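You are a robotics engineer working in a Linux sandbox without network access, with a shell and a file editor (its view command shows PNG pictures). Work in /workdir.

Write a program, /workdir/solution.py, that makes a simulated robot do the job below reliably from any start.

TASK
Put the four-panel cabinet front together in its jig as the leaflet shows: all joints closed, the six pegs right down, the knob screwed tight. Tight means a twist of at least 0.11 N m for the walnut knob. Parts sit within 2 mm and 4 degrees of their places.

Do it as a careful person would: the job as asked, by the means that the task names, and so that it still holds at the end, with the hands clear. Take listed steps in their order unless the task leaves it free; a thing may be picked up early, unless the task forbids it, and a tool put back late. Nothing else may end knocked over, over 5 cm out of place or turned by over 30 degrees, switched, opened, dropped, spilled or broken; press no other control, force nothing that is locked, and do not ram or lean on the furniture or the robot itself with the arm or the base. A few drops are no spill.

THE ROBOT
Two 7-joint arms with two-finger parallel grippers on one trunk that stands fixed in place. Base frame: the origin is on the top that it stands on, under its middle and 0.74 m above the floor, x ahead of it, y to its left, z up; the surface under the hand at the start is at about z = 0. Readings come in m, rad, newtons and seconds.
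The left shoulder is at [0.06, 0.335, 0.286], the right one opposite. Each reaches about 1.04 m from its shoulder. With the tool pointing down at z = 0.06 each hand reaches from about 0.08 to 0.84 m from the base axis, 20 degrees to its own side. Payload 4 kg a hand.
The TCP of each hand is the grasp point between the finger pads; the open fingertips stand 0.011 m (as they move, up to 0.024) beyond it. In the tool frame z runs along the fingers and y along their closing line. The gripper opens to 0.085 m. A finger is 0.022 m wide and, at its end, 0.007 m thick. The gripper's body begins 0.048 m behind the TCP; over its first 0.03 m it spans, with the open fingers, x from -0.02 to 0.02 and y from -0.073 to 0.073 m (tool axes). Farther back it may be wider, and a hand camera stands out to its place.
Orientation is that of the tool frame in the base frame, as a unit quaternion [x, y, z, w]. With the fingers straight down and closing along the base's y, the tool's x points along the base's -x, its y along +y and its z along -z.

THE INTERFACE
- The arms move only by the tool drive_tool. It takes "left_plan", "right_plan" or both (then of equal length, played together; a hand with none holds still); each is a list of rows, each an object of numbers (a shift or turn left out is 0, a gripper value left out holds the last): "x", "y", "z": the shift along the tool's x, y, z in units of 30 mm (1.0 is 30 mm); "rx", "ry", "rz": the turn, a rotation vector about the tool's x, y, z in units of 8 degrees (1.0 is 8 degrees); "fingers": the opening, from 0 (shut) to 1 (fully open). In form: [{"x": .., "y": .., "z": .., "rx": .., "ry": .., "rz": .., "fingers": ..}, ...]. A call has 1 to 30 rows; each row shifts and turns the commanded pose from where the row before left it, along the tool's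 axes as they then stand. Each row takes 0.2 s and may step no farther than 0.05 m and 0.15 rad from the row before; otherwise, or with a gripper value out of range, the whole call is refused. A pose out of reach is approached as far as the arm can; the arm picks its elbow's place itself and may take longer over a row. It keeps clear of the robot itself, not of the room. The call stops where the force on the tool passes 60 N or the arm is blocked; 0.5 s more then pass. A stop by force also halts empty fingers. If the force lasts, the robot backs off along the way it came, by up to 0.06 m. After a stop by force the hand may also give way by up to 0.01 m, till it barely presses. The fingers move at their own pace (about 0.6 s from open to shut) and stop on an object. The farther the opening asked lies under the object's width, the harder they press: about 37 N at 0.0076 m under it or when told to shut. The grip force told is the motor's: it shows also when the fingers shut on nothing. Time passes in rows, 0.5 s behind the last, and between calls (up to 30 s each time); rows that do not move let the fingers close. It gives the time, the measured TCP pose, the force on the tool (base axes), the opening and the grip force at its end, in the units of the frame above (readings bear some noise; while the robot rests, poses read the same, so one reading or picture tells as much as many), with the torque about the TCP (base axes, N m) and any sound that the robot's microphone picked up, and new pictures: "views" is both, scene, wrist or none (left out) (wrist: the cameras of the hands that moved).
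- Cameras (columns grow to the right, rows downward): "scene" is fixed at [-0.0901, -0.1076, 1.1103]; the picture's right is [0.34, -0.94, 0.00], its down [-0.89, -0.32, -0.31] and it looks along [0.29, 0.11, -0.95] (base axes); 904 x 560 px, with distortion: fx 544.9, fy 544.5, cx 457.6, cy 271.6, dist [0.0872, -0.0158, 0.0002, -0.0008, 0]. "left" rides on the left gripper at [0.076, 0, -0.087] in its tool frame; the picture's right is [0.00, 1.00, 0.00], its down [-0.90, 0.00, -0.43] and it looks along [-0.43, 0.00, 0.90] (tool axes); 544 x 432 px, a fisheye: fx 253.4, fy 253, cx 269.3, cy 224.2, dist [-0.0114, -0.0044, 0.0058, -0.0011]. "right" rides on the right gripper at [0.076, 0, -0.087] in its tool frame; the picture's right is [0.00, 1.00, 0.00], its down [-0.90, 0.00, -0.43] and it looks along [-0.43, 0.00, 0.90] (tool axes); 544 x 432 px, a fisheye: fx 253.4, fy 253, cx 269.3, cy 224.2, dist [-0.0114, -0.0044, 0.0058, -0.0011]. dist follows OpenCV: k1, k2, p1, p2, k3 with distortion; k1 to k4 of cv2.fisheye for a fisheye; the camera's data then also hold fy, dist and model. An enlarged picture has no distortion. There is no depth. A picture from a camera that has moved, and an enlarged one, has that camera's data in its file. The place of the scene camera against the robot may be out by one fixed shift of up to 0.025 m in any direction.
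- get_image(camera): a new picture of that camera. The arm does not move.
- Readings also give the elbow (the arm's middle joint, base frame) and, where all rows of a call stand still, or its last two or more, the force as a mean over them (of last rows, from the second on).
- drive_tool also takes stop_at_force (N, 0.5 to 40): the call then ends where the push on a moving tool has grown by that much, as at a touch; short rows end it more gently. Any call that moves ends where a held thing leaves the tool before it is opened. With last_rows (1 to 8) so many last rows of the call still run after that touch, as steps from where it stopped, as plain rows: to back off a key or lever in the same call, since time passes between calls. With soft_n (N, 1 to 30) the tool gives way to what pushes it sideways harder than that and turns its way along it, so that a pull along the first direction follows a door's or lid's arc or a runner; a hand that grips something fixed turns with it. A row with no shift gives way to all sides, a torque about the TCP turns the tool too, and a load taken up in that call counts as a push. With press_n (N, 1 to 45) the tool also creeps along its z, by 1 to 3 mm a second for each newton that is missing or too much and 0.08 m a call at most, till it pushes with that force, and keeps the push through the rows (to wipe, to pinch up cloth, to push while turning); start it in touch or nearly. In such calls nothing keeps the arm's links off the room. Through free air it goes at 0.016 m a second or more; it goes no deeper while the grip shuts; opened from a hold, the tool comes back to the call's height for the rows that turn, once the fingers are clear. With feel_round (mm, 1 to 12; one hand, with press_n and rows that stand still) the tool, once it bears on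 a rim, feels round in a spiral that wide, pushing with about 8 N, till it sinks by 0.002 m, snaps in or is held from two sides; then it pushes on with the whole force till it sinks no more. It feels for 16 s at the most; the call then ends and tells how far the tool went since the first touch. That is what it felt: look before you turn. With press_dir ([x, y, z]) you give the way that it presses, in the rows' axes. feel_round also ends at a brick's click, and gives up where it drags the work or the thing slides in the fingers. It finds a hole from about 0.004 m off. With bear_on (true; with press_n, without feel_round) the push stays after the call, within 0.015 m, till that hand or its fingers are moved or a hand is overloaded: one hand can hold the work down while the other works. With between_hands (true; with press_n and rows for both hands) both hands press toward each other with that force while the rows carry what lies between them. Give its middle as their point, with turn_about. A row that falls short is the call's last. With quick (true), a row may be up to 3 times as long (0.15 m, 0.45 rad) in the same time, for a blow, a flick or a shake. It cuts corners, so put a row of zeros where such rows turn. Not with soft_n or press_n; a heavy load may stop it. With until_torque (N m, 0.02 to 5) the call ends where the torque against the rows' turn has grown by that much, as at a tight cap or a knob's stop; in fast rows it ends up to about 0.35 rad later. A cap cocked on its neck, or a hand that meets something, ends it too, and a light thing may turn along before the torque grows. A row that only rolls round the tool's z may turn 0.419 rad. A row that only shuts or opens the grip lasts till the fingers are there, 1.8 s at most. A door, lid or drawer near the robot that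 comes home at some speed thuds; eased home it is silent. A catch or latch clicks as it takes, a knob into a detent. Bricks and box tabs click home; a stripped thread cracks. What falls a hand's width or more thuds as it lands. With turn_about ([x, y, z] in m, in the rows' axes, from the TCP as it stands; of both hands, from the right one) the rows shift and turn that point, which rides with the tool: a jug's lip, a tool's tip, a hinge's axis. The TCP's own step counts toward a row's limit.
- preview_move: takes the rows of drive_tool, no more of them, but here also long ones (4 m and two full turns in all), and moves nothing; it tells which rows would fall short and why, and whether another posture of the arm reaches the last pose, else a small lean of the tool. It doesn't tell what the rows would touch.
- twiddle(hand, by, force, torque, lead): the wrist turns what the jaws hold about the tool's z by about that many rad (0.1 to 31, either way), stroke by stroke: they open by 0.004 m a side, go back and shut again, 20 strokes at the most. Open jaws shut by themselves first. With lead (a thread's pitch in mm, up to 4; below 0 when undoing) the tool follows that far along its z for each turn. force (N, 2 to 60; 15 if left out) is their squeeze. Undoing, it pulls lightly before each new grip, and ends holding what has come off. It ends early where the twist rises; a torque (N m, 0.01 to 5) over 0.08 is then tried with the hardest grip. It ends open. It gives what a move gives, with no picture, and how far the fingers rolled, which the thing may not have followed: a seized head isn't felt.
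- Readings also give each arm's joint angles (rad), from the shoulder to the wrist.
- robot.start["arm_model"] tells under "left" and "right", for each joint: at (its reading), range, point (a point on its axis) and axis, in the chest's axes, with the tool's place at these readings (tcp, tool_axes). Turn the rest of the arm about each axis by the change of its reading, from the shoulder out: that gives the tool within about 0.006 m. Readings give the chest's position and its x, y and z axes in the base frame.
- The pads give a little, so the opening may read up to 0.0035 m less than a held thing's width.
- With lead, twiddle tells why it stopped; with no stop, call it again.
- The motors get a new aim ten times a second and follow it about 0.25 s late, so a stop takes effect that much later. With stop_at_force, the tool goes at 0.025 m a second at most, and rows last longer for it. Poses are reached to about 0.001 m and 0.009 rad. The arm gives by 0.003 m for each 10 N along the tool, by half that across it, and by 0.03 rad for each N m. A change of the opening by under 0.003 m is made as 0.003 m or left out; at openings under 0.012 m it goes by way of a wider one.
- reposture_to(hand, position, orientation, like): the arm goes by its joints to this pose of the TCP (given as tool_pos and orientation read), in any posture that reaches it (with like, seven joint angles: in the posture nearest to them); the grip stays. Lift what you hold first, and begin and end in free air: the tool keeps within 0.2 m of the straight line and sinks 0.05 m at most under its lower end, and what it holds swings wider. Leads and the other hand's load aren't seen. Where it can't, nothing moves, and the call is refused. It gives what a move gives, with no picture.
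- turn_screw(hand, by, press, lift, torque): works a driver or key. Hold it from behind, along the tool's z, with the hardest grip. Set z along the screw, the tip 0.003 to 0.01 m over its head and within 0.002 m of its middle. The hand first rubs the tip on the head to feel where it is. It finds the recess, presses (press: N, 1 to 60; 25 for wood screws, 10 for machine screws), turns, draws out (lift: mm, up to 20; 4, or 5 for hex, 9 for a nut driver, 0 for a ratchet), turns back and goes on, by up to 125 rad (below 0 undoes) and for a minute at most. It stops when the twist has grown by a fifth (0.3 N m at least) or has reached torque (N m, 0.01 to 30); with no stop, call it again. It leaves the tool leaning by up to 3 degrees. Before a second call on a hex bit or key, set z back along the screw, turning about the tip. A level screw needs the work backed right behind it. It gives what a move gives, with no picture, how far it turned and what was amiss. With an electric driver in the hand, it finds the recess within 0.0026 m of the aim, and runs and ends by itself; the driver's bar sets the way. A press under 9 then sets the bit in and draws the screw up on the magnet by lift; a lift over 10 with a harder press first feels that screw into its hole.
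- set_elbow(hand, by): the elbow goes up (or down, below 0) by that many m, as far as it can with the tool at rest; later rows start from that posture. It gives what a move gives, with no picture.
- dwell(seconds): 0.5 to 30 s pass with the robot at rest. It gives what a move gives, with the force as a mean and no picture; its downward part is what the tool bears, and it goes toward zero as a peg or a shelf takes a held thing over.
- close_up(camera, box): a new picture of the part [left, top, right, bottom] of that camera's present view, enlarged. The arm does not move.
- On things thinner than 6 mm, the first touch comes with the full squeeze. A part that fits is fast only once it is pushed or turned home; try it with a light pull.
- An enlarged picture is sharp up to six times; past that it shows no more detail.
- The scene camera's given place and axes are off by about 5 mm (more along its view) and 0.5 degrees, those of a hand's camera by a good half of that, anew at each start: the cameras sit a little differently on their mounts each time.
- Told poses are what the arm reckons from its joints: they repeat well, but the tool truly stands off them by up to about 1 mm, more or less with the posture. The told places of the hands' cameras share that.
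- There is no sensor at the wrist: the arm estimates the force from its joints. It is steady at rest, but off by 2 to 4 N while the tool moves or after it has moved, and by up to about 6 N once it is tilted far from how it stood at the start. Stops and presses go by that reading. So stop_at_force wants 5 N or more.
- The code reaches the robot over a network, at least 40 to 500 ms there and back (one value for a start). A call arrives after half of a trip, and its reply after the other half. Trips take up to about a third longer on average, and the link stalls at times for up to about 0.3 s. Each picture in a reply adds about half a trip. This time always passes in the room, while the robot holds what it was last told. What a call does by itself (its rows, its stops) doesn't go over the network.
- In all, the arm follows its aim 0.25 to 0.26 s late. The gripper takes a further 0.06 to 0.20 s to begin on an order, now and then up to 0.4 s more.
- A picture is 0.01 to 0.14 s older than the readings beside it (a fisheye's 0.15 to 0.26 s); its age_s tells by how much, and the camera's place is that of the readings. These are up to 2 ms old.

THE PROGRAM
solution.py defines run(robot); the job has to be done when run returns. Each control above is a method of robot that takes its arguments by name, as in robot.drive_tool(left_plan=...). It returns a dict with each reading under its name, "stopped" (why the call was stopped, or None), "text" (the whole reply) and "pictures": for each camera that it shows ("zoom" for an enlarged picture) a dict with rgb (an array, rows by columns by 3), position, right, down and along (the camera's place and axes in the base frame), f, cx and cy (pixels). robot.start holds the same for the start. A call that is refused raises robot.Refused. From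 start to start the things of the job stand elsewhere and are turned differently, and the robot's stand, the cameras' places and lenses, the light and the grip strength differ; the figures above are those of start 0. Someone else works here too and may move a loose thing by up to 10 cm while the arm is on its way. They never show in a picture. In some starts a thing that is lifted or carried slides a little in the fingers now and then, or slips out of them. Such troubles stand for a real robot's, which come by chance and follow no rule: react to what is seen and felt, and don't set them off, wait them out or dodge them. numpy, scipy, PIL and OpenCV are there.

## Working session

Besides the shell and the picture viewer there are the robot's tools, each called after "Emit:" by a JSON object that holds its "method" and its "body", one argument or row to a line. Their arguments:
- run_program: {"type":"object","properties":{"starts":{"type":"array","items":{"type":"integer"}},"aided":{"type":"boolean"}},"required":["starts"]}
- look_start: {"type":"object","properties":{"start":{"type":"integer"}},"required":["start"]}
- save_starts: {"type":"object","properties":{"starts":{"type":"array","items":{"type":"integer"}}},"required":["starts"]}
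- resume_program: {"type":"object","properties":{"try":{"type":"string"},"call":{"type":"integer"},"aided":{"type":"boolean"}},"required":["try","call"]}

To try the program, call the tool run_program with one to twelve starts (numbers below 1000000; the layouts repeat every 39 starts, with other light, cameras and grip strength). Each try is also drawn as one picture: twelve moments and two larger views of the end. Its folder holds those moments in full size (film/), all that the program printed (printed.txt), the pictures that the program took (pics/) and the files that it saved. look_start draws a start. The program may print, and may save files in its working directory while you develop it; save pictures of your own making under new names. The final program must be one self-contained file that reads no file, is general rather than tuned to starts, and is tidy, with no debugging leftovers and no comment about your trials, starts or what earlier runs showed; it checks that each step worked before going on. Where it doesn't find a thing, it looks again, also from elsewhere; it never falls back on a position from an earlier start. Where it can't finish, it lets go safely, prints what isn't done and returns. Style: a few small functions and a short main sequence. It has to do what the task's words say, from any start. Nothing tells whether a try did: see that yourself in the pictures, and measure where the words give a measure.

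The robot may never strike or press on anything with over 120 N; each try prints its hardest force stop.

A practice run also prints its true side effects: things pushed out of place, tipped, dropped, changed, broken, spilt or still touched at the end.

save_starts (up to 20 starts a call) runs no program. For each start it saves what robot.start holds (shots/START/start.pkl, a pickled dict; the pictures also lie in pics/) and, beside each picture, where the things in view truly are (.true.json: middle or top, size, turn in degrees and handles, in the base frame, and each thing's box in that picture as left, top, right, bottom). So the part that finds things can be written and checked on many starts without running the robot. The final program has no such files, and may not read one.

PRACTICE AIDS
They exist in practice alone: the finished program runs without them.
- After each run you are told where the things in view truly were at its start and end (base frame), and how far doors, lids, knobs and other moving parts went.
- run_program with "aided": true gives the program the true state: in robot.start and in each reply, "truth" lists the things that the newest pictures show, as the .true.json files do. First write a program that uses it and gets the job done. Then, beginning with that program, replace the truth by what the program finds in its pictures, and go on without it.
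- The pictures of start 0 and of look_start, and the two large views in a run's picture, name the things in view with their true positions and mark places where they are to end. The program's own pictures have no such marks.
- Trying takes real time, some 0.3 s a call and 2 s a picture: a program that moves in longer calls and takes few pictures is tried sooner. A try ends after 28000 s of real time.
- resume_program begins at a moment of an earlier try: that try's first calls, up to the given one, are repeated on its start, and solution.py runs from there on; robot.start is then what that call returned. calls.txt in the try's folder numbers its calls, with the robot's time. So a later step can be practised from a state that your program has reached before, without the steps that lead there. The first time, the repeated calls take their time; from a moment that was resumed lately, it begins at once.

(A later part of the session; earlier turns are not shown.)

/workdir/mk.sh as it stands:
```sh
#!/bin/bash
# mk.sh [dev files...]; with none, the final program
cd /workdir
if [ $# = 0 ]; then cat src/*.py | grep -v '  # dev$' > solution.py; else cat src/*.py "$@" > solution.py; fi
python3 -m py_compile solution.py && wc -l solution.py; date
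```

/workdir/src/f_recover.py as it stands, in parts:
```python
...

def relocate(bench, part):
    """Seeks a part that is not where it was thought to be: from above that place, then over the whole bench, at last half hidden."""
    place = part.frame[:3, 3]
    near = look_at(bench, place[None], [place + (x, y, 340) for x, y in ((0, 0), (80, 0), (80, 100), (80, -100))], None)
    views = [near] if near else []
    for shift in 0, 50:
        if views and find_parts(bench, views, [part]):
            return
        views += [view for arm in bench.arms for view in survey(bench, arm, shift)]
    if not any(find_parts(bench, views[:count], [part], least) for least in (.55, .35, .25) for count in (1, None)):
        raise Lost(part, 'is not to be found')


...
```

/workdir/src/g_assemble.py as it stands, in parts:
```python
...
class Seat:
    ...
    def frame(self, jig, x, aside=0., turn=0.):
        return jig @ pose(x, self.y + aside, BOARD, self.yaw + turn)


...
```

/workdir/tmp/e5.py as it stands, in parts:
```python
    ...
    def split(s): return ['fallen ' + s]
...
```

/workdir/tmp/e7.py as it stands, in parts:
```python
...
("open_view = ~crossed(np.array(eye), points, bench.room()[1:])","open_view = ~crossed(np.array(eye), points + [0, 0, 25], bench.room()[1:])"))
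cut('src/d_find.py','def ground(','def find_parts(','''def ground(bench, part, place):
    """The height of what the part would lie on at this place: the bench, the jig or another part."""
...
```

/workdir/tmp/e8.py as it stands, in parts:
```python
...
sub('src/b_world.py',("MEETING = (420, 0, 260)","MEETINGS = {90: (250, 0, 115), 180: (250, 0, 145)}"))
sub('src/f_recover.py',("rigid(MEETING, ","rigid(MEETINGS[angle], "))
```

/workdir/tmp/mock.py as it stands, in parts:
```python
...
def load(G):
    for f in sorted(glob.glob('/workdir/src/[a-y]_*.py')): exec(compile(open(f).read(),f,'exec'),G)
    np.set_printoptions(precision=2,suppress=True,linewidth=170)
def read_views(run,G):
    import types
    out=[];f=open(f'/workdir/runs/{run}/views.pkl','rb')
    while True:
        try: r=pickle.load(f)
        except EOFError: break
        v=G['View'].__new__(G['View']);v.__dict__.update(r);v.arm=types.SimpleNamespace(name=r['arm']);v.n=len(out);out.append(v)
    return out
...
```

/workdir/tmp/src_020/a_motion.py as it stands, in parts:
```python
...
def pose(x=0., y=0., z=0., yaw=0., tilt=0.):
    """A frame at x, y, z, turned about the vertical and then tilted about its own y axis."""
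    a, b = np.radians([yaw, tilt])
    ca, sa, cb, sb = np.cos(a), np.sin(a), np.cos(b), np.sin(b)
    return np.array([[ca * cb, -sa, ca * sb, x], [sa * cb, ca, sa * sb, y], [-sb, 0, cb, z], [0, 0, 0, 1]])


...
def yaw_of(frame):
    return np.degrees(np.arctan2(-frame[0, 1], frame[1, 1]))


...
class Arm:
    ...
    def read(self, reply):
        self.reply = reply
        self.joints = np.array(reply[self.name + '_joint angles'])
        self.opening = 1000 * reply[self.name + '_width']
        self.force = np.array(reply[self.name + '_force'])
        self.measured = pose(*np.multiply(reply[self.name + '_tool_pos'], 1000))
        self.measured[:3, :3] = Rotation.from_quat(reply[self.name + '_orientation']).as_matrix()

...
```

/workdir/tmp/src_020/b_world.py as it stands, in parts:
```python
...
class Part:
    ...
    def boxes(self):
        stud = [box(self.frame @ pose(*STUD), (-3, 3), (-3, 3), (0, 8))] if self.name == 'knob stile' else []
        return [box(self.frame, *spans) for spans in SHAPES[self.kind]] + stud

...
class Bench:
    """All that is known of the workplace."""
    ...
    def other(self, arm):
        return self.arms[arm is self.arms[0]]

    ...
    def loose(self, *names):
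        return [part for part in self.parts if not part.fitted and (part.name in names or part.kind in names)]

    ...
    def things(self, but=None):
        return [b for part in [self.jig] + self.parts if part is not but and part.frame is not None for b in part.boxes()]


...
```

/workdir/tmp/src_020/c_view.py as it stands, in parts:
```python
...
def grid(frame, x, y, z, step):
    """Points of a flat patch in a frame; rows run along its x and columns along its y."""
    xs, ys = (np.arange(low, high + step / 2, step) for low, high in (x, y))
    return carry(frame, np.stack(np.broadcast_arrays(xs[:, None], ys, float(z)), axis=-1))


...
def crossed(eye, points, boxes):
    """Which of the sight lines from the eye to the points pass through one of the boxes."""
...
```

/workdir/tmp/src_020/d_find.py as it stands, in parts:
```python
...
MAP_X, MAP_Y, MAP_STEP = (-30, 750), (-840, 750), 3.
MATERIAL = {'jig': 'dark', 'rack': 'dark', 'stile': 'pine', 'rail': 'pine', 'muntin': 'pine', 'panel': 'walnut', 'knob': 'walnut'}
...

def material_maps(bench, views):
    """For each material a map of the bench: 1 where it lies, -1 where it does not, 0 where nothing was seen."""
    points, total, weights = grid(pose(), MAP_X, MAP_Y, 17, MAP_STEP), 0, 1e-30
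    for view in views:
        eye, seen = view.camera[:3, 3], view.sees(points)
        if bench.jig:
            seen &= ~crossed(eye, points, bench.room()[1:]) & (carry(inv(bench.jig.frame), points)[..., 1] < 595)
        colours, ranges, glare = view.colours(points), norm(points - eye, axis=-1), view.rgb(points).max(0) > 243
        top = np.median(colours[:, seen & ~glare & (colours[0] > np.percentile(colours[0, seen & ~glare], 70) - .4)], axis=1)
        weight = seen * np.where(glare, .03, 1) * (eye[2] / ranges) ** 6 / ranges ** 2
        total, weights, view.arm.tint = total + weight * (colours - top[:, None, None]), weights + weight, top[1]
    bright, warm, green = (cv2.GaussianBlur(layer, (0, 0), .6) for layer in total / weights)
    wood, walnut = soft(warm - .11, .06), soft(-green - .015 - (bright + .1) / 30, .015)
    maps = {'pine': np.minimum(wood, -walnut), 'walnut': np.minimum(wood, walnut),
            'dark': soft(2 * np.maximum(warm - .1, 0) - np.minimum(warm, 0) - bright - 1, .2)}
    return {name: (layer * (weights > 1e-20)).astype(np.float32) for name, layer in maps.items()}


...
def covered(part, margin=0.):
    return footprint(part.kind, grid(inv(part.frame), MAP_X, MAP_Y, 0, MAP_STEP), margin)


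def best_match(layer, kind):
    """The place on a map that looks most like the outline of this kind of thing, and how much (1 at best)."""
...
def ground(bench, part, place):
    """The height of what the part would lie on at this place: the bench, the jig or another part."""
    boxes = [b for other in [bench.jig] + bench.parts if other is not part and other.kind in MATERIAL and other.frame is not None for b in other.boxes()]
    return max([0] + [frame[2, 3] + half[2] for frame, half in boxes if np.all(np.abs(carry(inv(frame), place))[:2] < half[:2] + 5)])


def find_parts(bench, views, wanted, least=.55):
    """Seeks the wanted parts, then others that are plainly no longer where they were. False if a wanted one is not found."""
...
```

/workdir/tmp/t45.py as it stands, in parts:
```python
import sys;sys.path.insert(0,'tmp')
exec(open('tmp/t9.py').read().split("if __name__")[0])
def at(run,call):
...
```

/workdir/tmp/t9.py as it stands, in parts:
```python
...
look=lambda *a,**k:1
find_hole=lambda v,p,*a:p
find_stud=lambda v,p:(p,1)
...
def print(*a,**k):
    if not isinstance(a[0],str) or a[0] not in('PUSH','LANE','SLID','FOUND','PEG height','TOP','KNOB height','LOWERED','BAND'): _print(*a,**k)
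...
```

```bash
cd /workdir; python3 - <<'E'
import sys;sys.path.insert(0,'tmp');from sub import *
sub('src/d_find.py',('def material_maps(bench, views):','def material_maps(bench, views, height=17.):'),('MAP_Y, 17, MAP_STEP)','MAP_Y, height, MAP_STEP)'))
E
cat > tmp/t48.py <<'E'
import sys;sys.path.insert(0,'tmp');from mock import *
load(globals())
def B(v):
    b=Bench(None,[],Part('jig',v.jig),v.leaflet,[Part(k,f,n,fitted=fit) for k,n,f,fit in v.parts]);v.arm.tint=v.tint;v.arm.jig=v.armjig;return b
rows=[]
for run,n0,kind in (('020_start246',54,'muntin'),('019_start93',61,'muntin'),('020_start221',83,'knob'),('019_start71',115,'knob')):
    V=read_views(run,globals());print(run,[(v.n,v.tag.split('/')[1][:6]) for v in V[n0-2:n0+16]])
    vs=[v for v in V[n0:n0+13] if v.picture.get('model')=='fisheye'];b=B(vs[0])
    print([(t['name'],t['centre'],t['yaw'],t['tilt']) for t in things(vs[0]) if kind in t['name'].split()[-1] or kind in t['name'][:6] and 'stile' not in t['name']])
    ims=[]
    for h in (48,54):
      L=np.array([material_maps(b,[v],h)[MATERIAL[kind]] for v in vs]);L[L==0]=1;L=np.sort(L,0)
      for k in (0,1):
        H=L[k].copy();H[~covered(b.jig,30)]=-1
        s,f=best_match(H,kind);H2=H.copy();H2[covered(Part(kind,f),8)]=-1;s2,_=best_match(H2,kind);print('  ',h,k,round(s,2),f[:2,3],yaw_of(f),'next',round(s2,2))
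        c=int((b.jig.frame[1,3]-MAP_Y[0])/3)
        ims.append(cv2.resize(H[75:180,c-62:c+62][::-1,::-1]*127+128,None,fx=2.5,fy=2.5,interpolation=0))
    rows.append(np.hstack(ims))
cv2.imwrite('tmp/a.jpg',np.vstack(rows))
E
python3 tmp/t48.py
```

```text
020_start246 [(52, 'short_'), (53, 'check_'), (54, 'look_a'), (55, 'looks'), (56, 'looks'), (57, 'looks'), (58, 'looks'), (59, 'looks'), (60, 'looks'), (61, 'looks'), (62, 'looks'), (63, 'looks'), (64, 'looks'), (65, 'looks'), (66, 'looks'), (67, 'look_a'), (68, 'set_ri'), (69, 'drag')]
[('muntin bar', [0.21, -0.401, 0.01], -125.0, 0), ('muntin bar', [0.424, 0.045, 0.043], 54.0, 90)]
   48 0 0.54 [426. 171.] 92.0 next 0.42
   48 1 0.67 [423. 171.] 96.00000000000001 next 0.53
   54 0 0.59 [423.  45.] 59.99999999999999 next 0.27
   54 1 0.65 [423.  45.] 59.99999999999999 next 0.53
019_start93 [(59, 'short_'), (60, 'check_'), (61, 'look_a'), (62, 'looks'), (63, 'looks'), (64, 'looks'), (65, 'looks'), (66, 'looks'), (67, 'looks'), (68, 'looks'), (69, 'looks'), (70, 'looks'), (71, 'looks'), (72, 'looks'), (73, 'looks')]
[]
   48 0 0.76 [ 366. -144.] 36.0 next 0.64
   48 1 0.73 [423.  21.] 92.0 next 0.72
   54 0 0.61 [ 369. -141.] 32.0 next 0.41
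   54 1 0.72 [351.   9.] 88.0 next 0.66
020_start221 [(81, 'press_'), (82, 'check_'), (83, 'look_a'), (84, 'looks'), (85, 'looks'), (86, 'looks'), (87, 'looks'), (88, 'looks'), (89, 'looks'), (90, 'looks'), (91, 'looks'), (92, 'looks'), (93, 'looks'), (94, 'looks'), (95, 'looks'), (96, 'look_a'), (97, 'set_ri'), (98, 'check_')]
[]
   48 0 0.75 [390. -51.] 0.0 next 0.75
   48 1 0.72 [390. -45.] 0.0 next 0.7
   54 0 0.87 [300.  45.] 0.0 next 0.72
   54 1 0.83 [324. -48.] 0.0 next 0.73
019_start71 [(113, 'screw_'), (114, 'press_'), (115, 'look_a'), (116, 'looks'), (117, 'looks'), (118, 'looks'), (119, 'looks'), (120, 'looks'), (121, 'looks'), (122, 'looks'), (123, 'looks'), (124, 'looks'), (125, 'looks'), (126, 'looks'), (127, 'looks'), (128, 'look_a'), (129, 'looks'), (130, 'looks')]
[]
   48 0 0.75 [387.   3.] 0.0 next 0.74
   48 1 0.74 [ 387. -102.] 0.0 next 0.71
   54 0 0.72 [333.   6.] 0.0 next 0.53
   54 1 0.87 [324. -99.] 0.0 next 0.75[ WARN:0@37.996] global loadsave.cpp:1063 imwrite_ Unsupported depth image for selected encoder is fallbacked to CV_8U.
```

View /workdir/tmp/a.jpg

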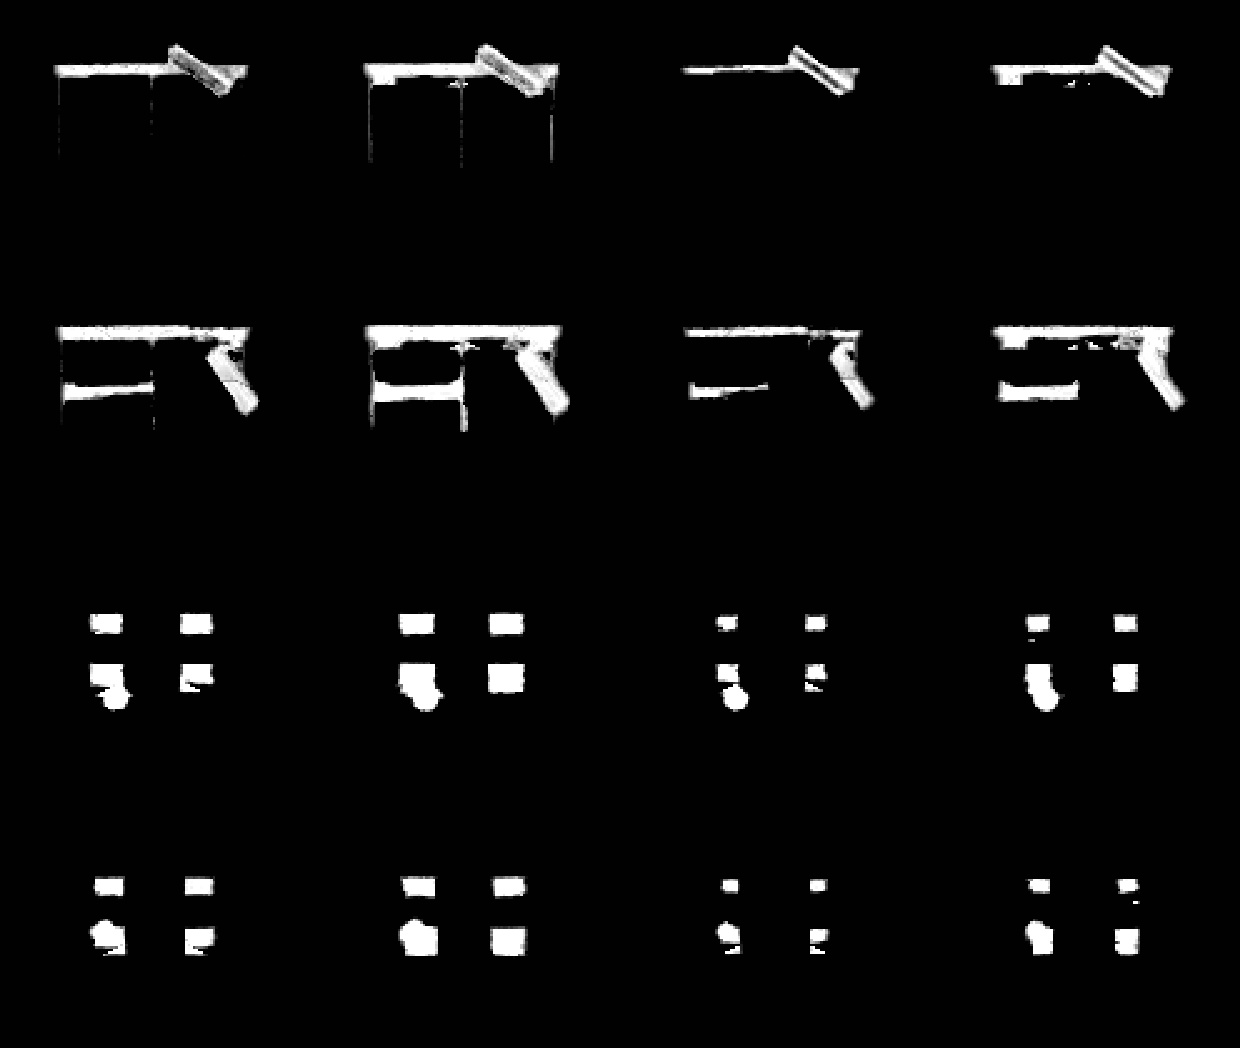

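```bash
cd /workdir; python3 - <<'E'
import sys;sys.path.insert(0,'tmp');from sub import *
sub('src/f_recover.py',('''def relocate(bench, part):
    """Seeks a part that is not where it was thought to be: from above that place, then over the whole bench, at last half hidden."""''',
'''def find_on_top(bench, views, part, height=53.):
    """Seeks a part on top of the work: at that height all pictures have to show its wood, and not only that of the work behind."""
    material, points = MATERIAL[part.kind], grid(pose(), MAP_X, MAP_Y, height, MAP_STEP)
    layers = np.array([material_maps(bench, [view], height)[material] for view in views])
    hull, over_jig = np.where(layers == 0, 1, layers).min(0), covered(bench.jig, 30)
    alike = [b for other in bench.parts if other.fitted and MATERIAL.get(other.kind) == material for b in other.boxes()]
    behind = [crossed(view.camera[:3, 3], 2 * points[over_jig] - view.camera[:3, 3], alike) for view in views]
    hull[over_jig] *= np.where(np.all(behind | (layers[:, over_jig] == 0), axis=0) & (hull[over_jig] > 0), 0, 1)
    score, frame = best_match(np.where(over_jig, hull, -1), part.kind)
    print('ONTOP', score, frame[:2, 3], yaw_of(frame))  # dev
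    if score > .5:
        part.frame, part.name = pose(z=ground(bench, part, frame[:3, 3])) @ frame, ''
    return score > .5


def relocate(bench, part):
    """Seeks a part that is not where it was thought to be: near that place, over the whole bench, on the work, at last half hidden."""'''),
('''    if not any(find_parts(bench, views[:count], [part], least) for least in (.55, .35, .25) for count in (1, None)):
''','''    if find_parts(bench, views, [part]) or find_on_top(bench, views, part):
        return
    if not any(find_parts(bench, views[:count], [part], least) for least in (.35, .25) for count in (1, None)):
'''))
E
cat > tmp/t48.py <<'E'
import sys;sys.path.insert(0,'tmp');from mock import *
load(globals())
def B(v):
    b=Bench(None,[],Part('jig',v.jig),v.leaflet,[Part(k,f,n,fitted=fit) for k,n,f,fit in v.parts]);v.arm.tint=v.tint;v.arm.jig=v.armjig;return b
rows=[];_bm=best_match
def best_match(H,kind):
    s,f=_bm(H,kind);H2=H.copy();H2[covered(Part(kind,f),8)]=-1;print('  next',_bm(H2,kind)[0])
    c=int((b.jig.frame[1,3]-MAP_Y[0])/3);rows.append(cv2.resize(H[75:180,c-62:c+62][::-1,::-1]*127+128,None,fx=2.5,fy=2.5,interpolation=0));return s,f
for run,n0,kind in (('020_start246',54,'muntin'),('019_start93',61,'muntin'),('020_start221',83,'knob'),('019_start71',115,'knob')):
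    V=read_views(run,globals())
    vs=[v for v in V[n0:n0+13] if v.picture.get('model')=='fisheye'];b=B(vs[0]);t=time.time()
    p=min(b.loose(kind),key=lambda p:norm((p.frame-b.jig.frame)[:2,3]))
    print(find_on_top(b,vs,p),p.frame[:3,3],time.time()-t)
    for k in ('rail','panel','stile'): print('   ',k,end=' ');find_on_top(b,vs,Part(k));rows.pop()
cv2.imwrite('tmp/a.jpg',np.hstack(rows))
E
python3 tmp/t48.py 2>&1 | paste - - 
```

```text
[ WARN:0@74.261] global loadsave.cpp:1063 imwrite_ Unsupported depth image for selected encoder is fallbacked to CV_8U.	  next 0.2176736295223236
ONTOP 0.5414726138114929 [423.  45.] 59.99999999999999	True [423.    45.    32.01] 4.800632476806641
    rail   next 0.11851360648870468	ONTOP 0.3286879062652588 [423.  45.] 68.0
    panel   next 0.09406685829162598	ONTOP 0.11385100334882736 [354. 147.] 0.0
    stile   next 0.05231514200568199	ONTOP 0.16359828412532806 [426. 132.] 84.0
  next 0.2835177481174469	ONTOP 0.6751442551612854 [ 369. -141.] 32.0
True [ 369. -141.   32.] 4.44856595993042	    rail   next 0.2131924033164978
ONTOP 0.41107892990112305 [ 384. -138.] 20.0	    panel   next 0.03301292657852173
ONTOP 0.04780403897166252 [354.  -3.] 0.0	    stile   next 0.11600447446107864
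ONTOP 0.18623897433280945 [ 324. -159.] 20.0	  next 0.40253207087516785
ONTOP 0.7908098697662354 [300.  45.] 0.0	True [300.  45.  32.] 3.517949104309082
    rail   next 0.1582321971654892	ONTOP 0.3370650112628937 [291. -45.] 92.0
    panel   next 0.1302025318145752	ONTOP 0.20208655297756195 [294.  48.] 0.0
    stile   next 0.11876485496759415	ONTOP 0.24170011281967163 [291.  -6.] 92.0
  next 0.3328576982021332	ONTOP 0.4433380365371704 [333.   6.] 0.0
False [280.8    8.09  32.01] 3.419205904006958	    rail   next 0.19536009430885315
ONTOP 0.31764695048332214 [288. -96.] 88.0	    panel   next 0.09449037909507751
ONTOP 0.13593359291553497 [351.  -3.] 0.0	    stile   next 0.12324155867099762
ONTOP 0.2694547176361084 [291. -36.] 88.0	
```

View /workdir/tmp/a.jpg

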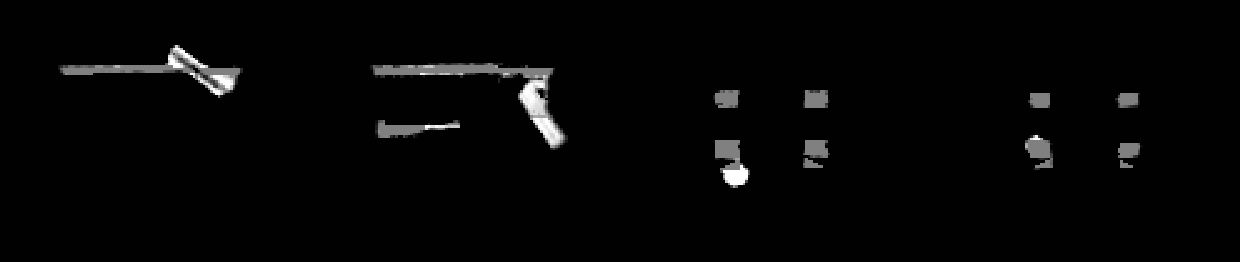

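```bash
cd /workdir; sed -i 's/    if score > .5:\n        part.frame, part.name/X/' src/f_recover.py; python3 - <<'E'
import sys;sys.path.insert(0,'tmp');from sub import *
sub('src/f_recover.py',('if score > .5:','if score > .4:'),('return score > .5','return score > .4'))
sub('tmp/t9.py',('find_hole=lambda v,p,*a:p','find_hole=lambda v,p,*a:(p,1)'),("'BAND')","'BAND','FRONT')"))
E
(python3 tmp/t9.py $(seq 0 19) > tmp/m1.txt 2>&1 &  python3 tmp/t9.py $(seq 20 38) > tmp/m2.txt 2>&1; wait); cat tmp/m1.txt tmp/m2.txt | cut -c1-150
```

```text
0 [313.  50.] clock 896 calls 337 rep 0 0 detours [] cpu 9.7
1 [313.   0.] clock 900 calls 337 rep 1 5 detours [] cpu 9.2
2 [ 313. -100.] clock 929 calls 338 rep 3 19 detours [] cpu 8.5
3 [313. 100.] clock 899 calls 337 rep 2 20 detours [] cpu 9.0
4 [ 313. -100.] clock 915 calls 337 rep 2 13 detours [] cpu 10.4
5 [313.   0.] clock 911 calls 334 rep 2 19 detours [] cpu 8.7
6 [313.   0.] clock 931 calls 339 rep 4 38 detours [] cpu 10.0
7 [313.   0.] clock 899 calls 336 rep 4 35 detours [] cpu 9.2
8 [313. 100.] clock 896 calls 335 rep 3 17 detours [] cpu 10.3
9 [ 313. -100.] clock 902 calls 338 rep 1 11 detours [] cpu 9.9
  nudged to [624.35 391.5 ]
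10 [313.   0.] clock 938 calls 346 rep 2 12 detours ['rail'] cpu 12.8
11 [313. 100.] clock 881 calls 335 rep 1 7 detours [] cpu 8.9
12 [313. 100.] clock 915 calls 339 rep 2 13 detours [] cpu 11.8
13 [313.   0.] clock 937 calls 342 rep 5 43 detours [] cpu 9.0
14 [313.   0.] clock 907 calls 339 rep 3 22 detours [] cpu 9.5
15 [313. -50.] clock 922 calls 335 rep 4 36 detours [] cpu 7.9
16 [ 313. -200.] clock 1026 calls 357 rep 8 76 detours [] cpu 10.0
17 [313. 100.] clock 913 calls 338 rep 3 22 detours [] cpu 8.3
  nudged to [ 194.65 -346.5 ]
18 [313.   0.] clock 969 calls 353 rep 6 47 detours ['panel', 'panel'] cpu 17.3
19 [313. 100.] clock 909 calls 338 rep 2 18 detours [] cpu 9.3
20 [ 313. -100.] clock 898 calls 331 rep 3 26 detours [] cpu 10.3
21 [313.   0.] clock 909 calls 339 rep 2 12 detours [] cpu 10.0
22 [ 313. -200.] clock 988 calls 348 rep 7 61 detours [] cpu 9.9
23 [313.   0.] clock 944 calls 337 rep 7 78 detours [] cpu 11.0
24 [313.   0.] clock 961 calls 346 rep 4 55 detours ['panel'] cpu 13.8
25 [313.   0.] clock 914 calls 337 rep 1 10 detours [] cpu 9.7
26 [313.   0.] clock 913 calls 339 rep 2 12 detours [] cpu 9.6
27 [313.   0.] clock 911 calls 336 rep 1 10 detours [] cpu 10.0
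28 [313.   0.] clock 924 calls 334 rep 1 10 detours [] cpu 10.0
29 [313. 100.] clock 915 calls 340 rep 3 22 detours [] cpu 8.4
  nudged to [ 187. -370.]
30 [313.   0.] clock 982 calls 355 rep 8 73 detours ['panel', 'panel'] cpu 15.8
31 [313. 100.] clock 910 calls 337 rep 2 16 detours [] cpu 9.3
  nudged to [ 204. -317.]
32 [313. -50.] clock 906 calls 339 rep 2 10 detours ['panel'] cpu 13.2
33 [313.   0.] clock 916 calls 336 rep 3 26 detours [] cpu 9.3
34 [313. -50.] clock 898 calls 336 rep 2 18 detours [] cpu 8.1
35 [313.  50.] clock 919 calls 341 rep 5 39 detours [] cpu 8.6
  nudged to [ 197. -359.]
36 [313.   0.] clock 936 calls 342 rep 0 0 detours ['panel'] cpu 15.3
37 [313.   0.] clock 931 calls 341 rep 3 24 detours [] cpu 10.9
38 [313.   0.] clock 918 calls 337 rep 4 39 detours [] cpu 9.2
```

```bash
cd /workdir; python3 - <<'E'
import glob,re,collections
C=collections.defaultdict(list)
for d in sorted(glob.glob('runs/0*_start*')):
    n,s=map(int,re.findall(r'\d+',d))
    if 13<=n<=20:
        t=open(d+'/printed.txt').read()
        C[s%39].append(f"{n}{'+' if 'front is together' in t else '-'}")
for l in range(39): print(l,' '.join(C[l]),end=' | ')
E
./mk.sh dev_log.py
```

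```text
0 13- | 1 14+ 15+ | 2 14- 16- 17- 18+ 20- | 3 14+ | 4 15- 16+ 16- | 5 13- | 6 14+ 17- 19- 20+ | 7 13- 16- 20+ | 8 15+ | 9  | 10 13- 14- 16- 16- 17- 19+ | 11 15+ 20- | 12 20- | 13 13- 14+ | 14 13- 15+ | 15 16- 17- 19- | 16 13+ 20+ | 17 15+ 17- 19- 20+ | 18 13- 14+ | 19 16- 17- 19- | 20 15+ | 21 20- | 22 13- 20- | 23 14+ 15+ | 24 13- 14+ | 25  | 26 15+ 16- 17- 19- 20- | 27  | 28  | 29 15+ 17- 19+ | 30 13- 14- 16- 17- 18- 19- | 31 20- | 32 14- 16- 17- 19- | 33  | 34 16- 17- 18+ | 35  | 36 13- 14+ 20+ | 37  | 38 17- 19- | 1814 solution.py
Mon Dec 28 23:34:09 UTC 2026
```

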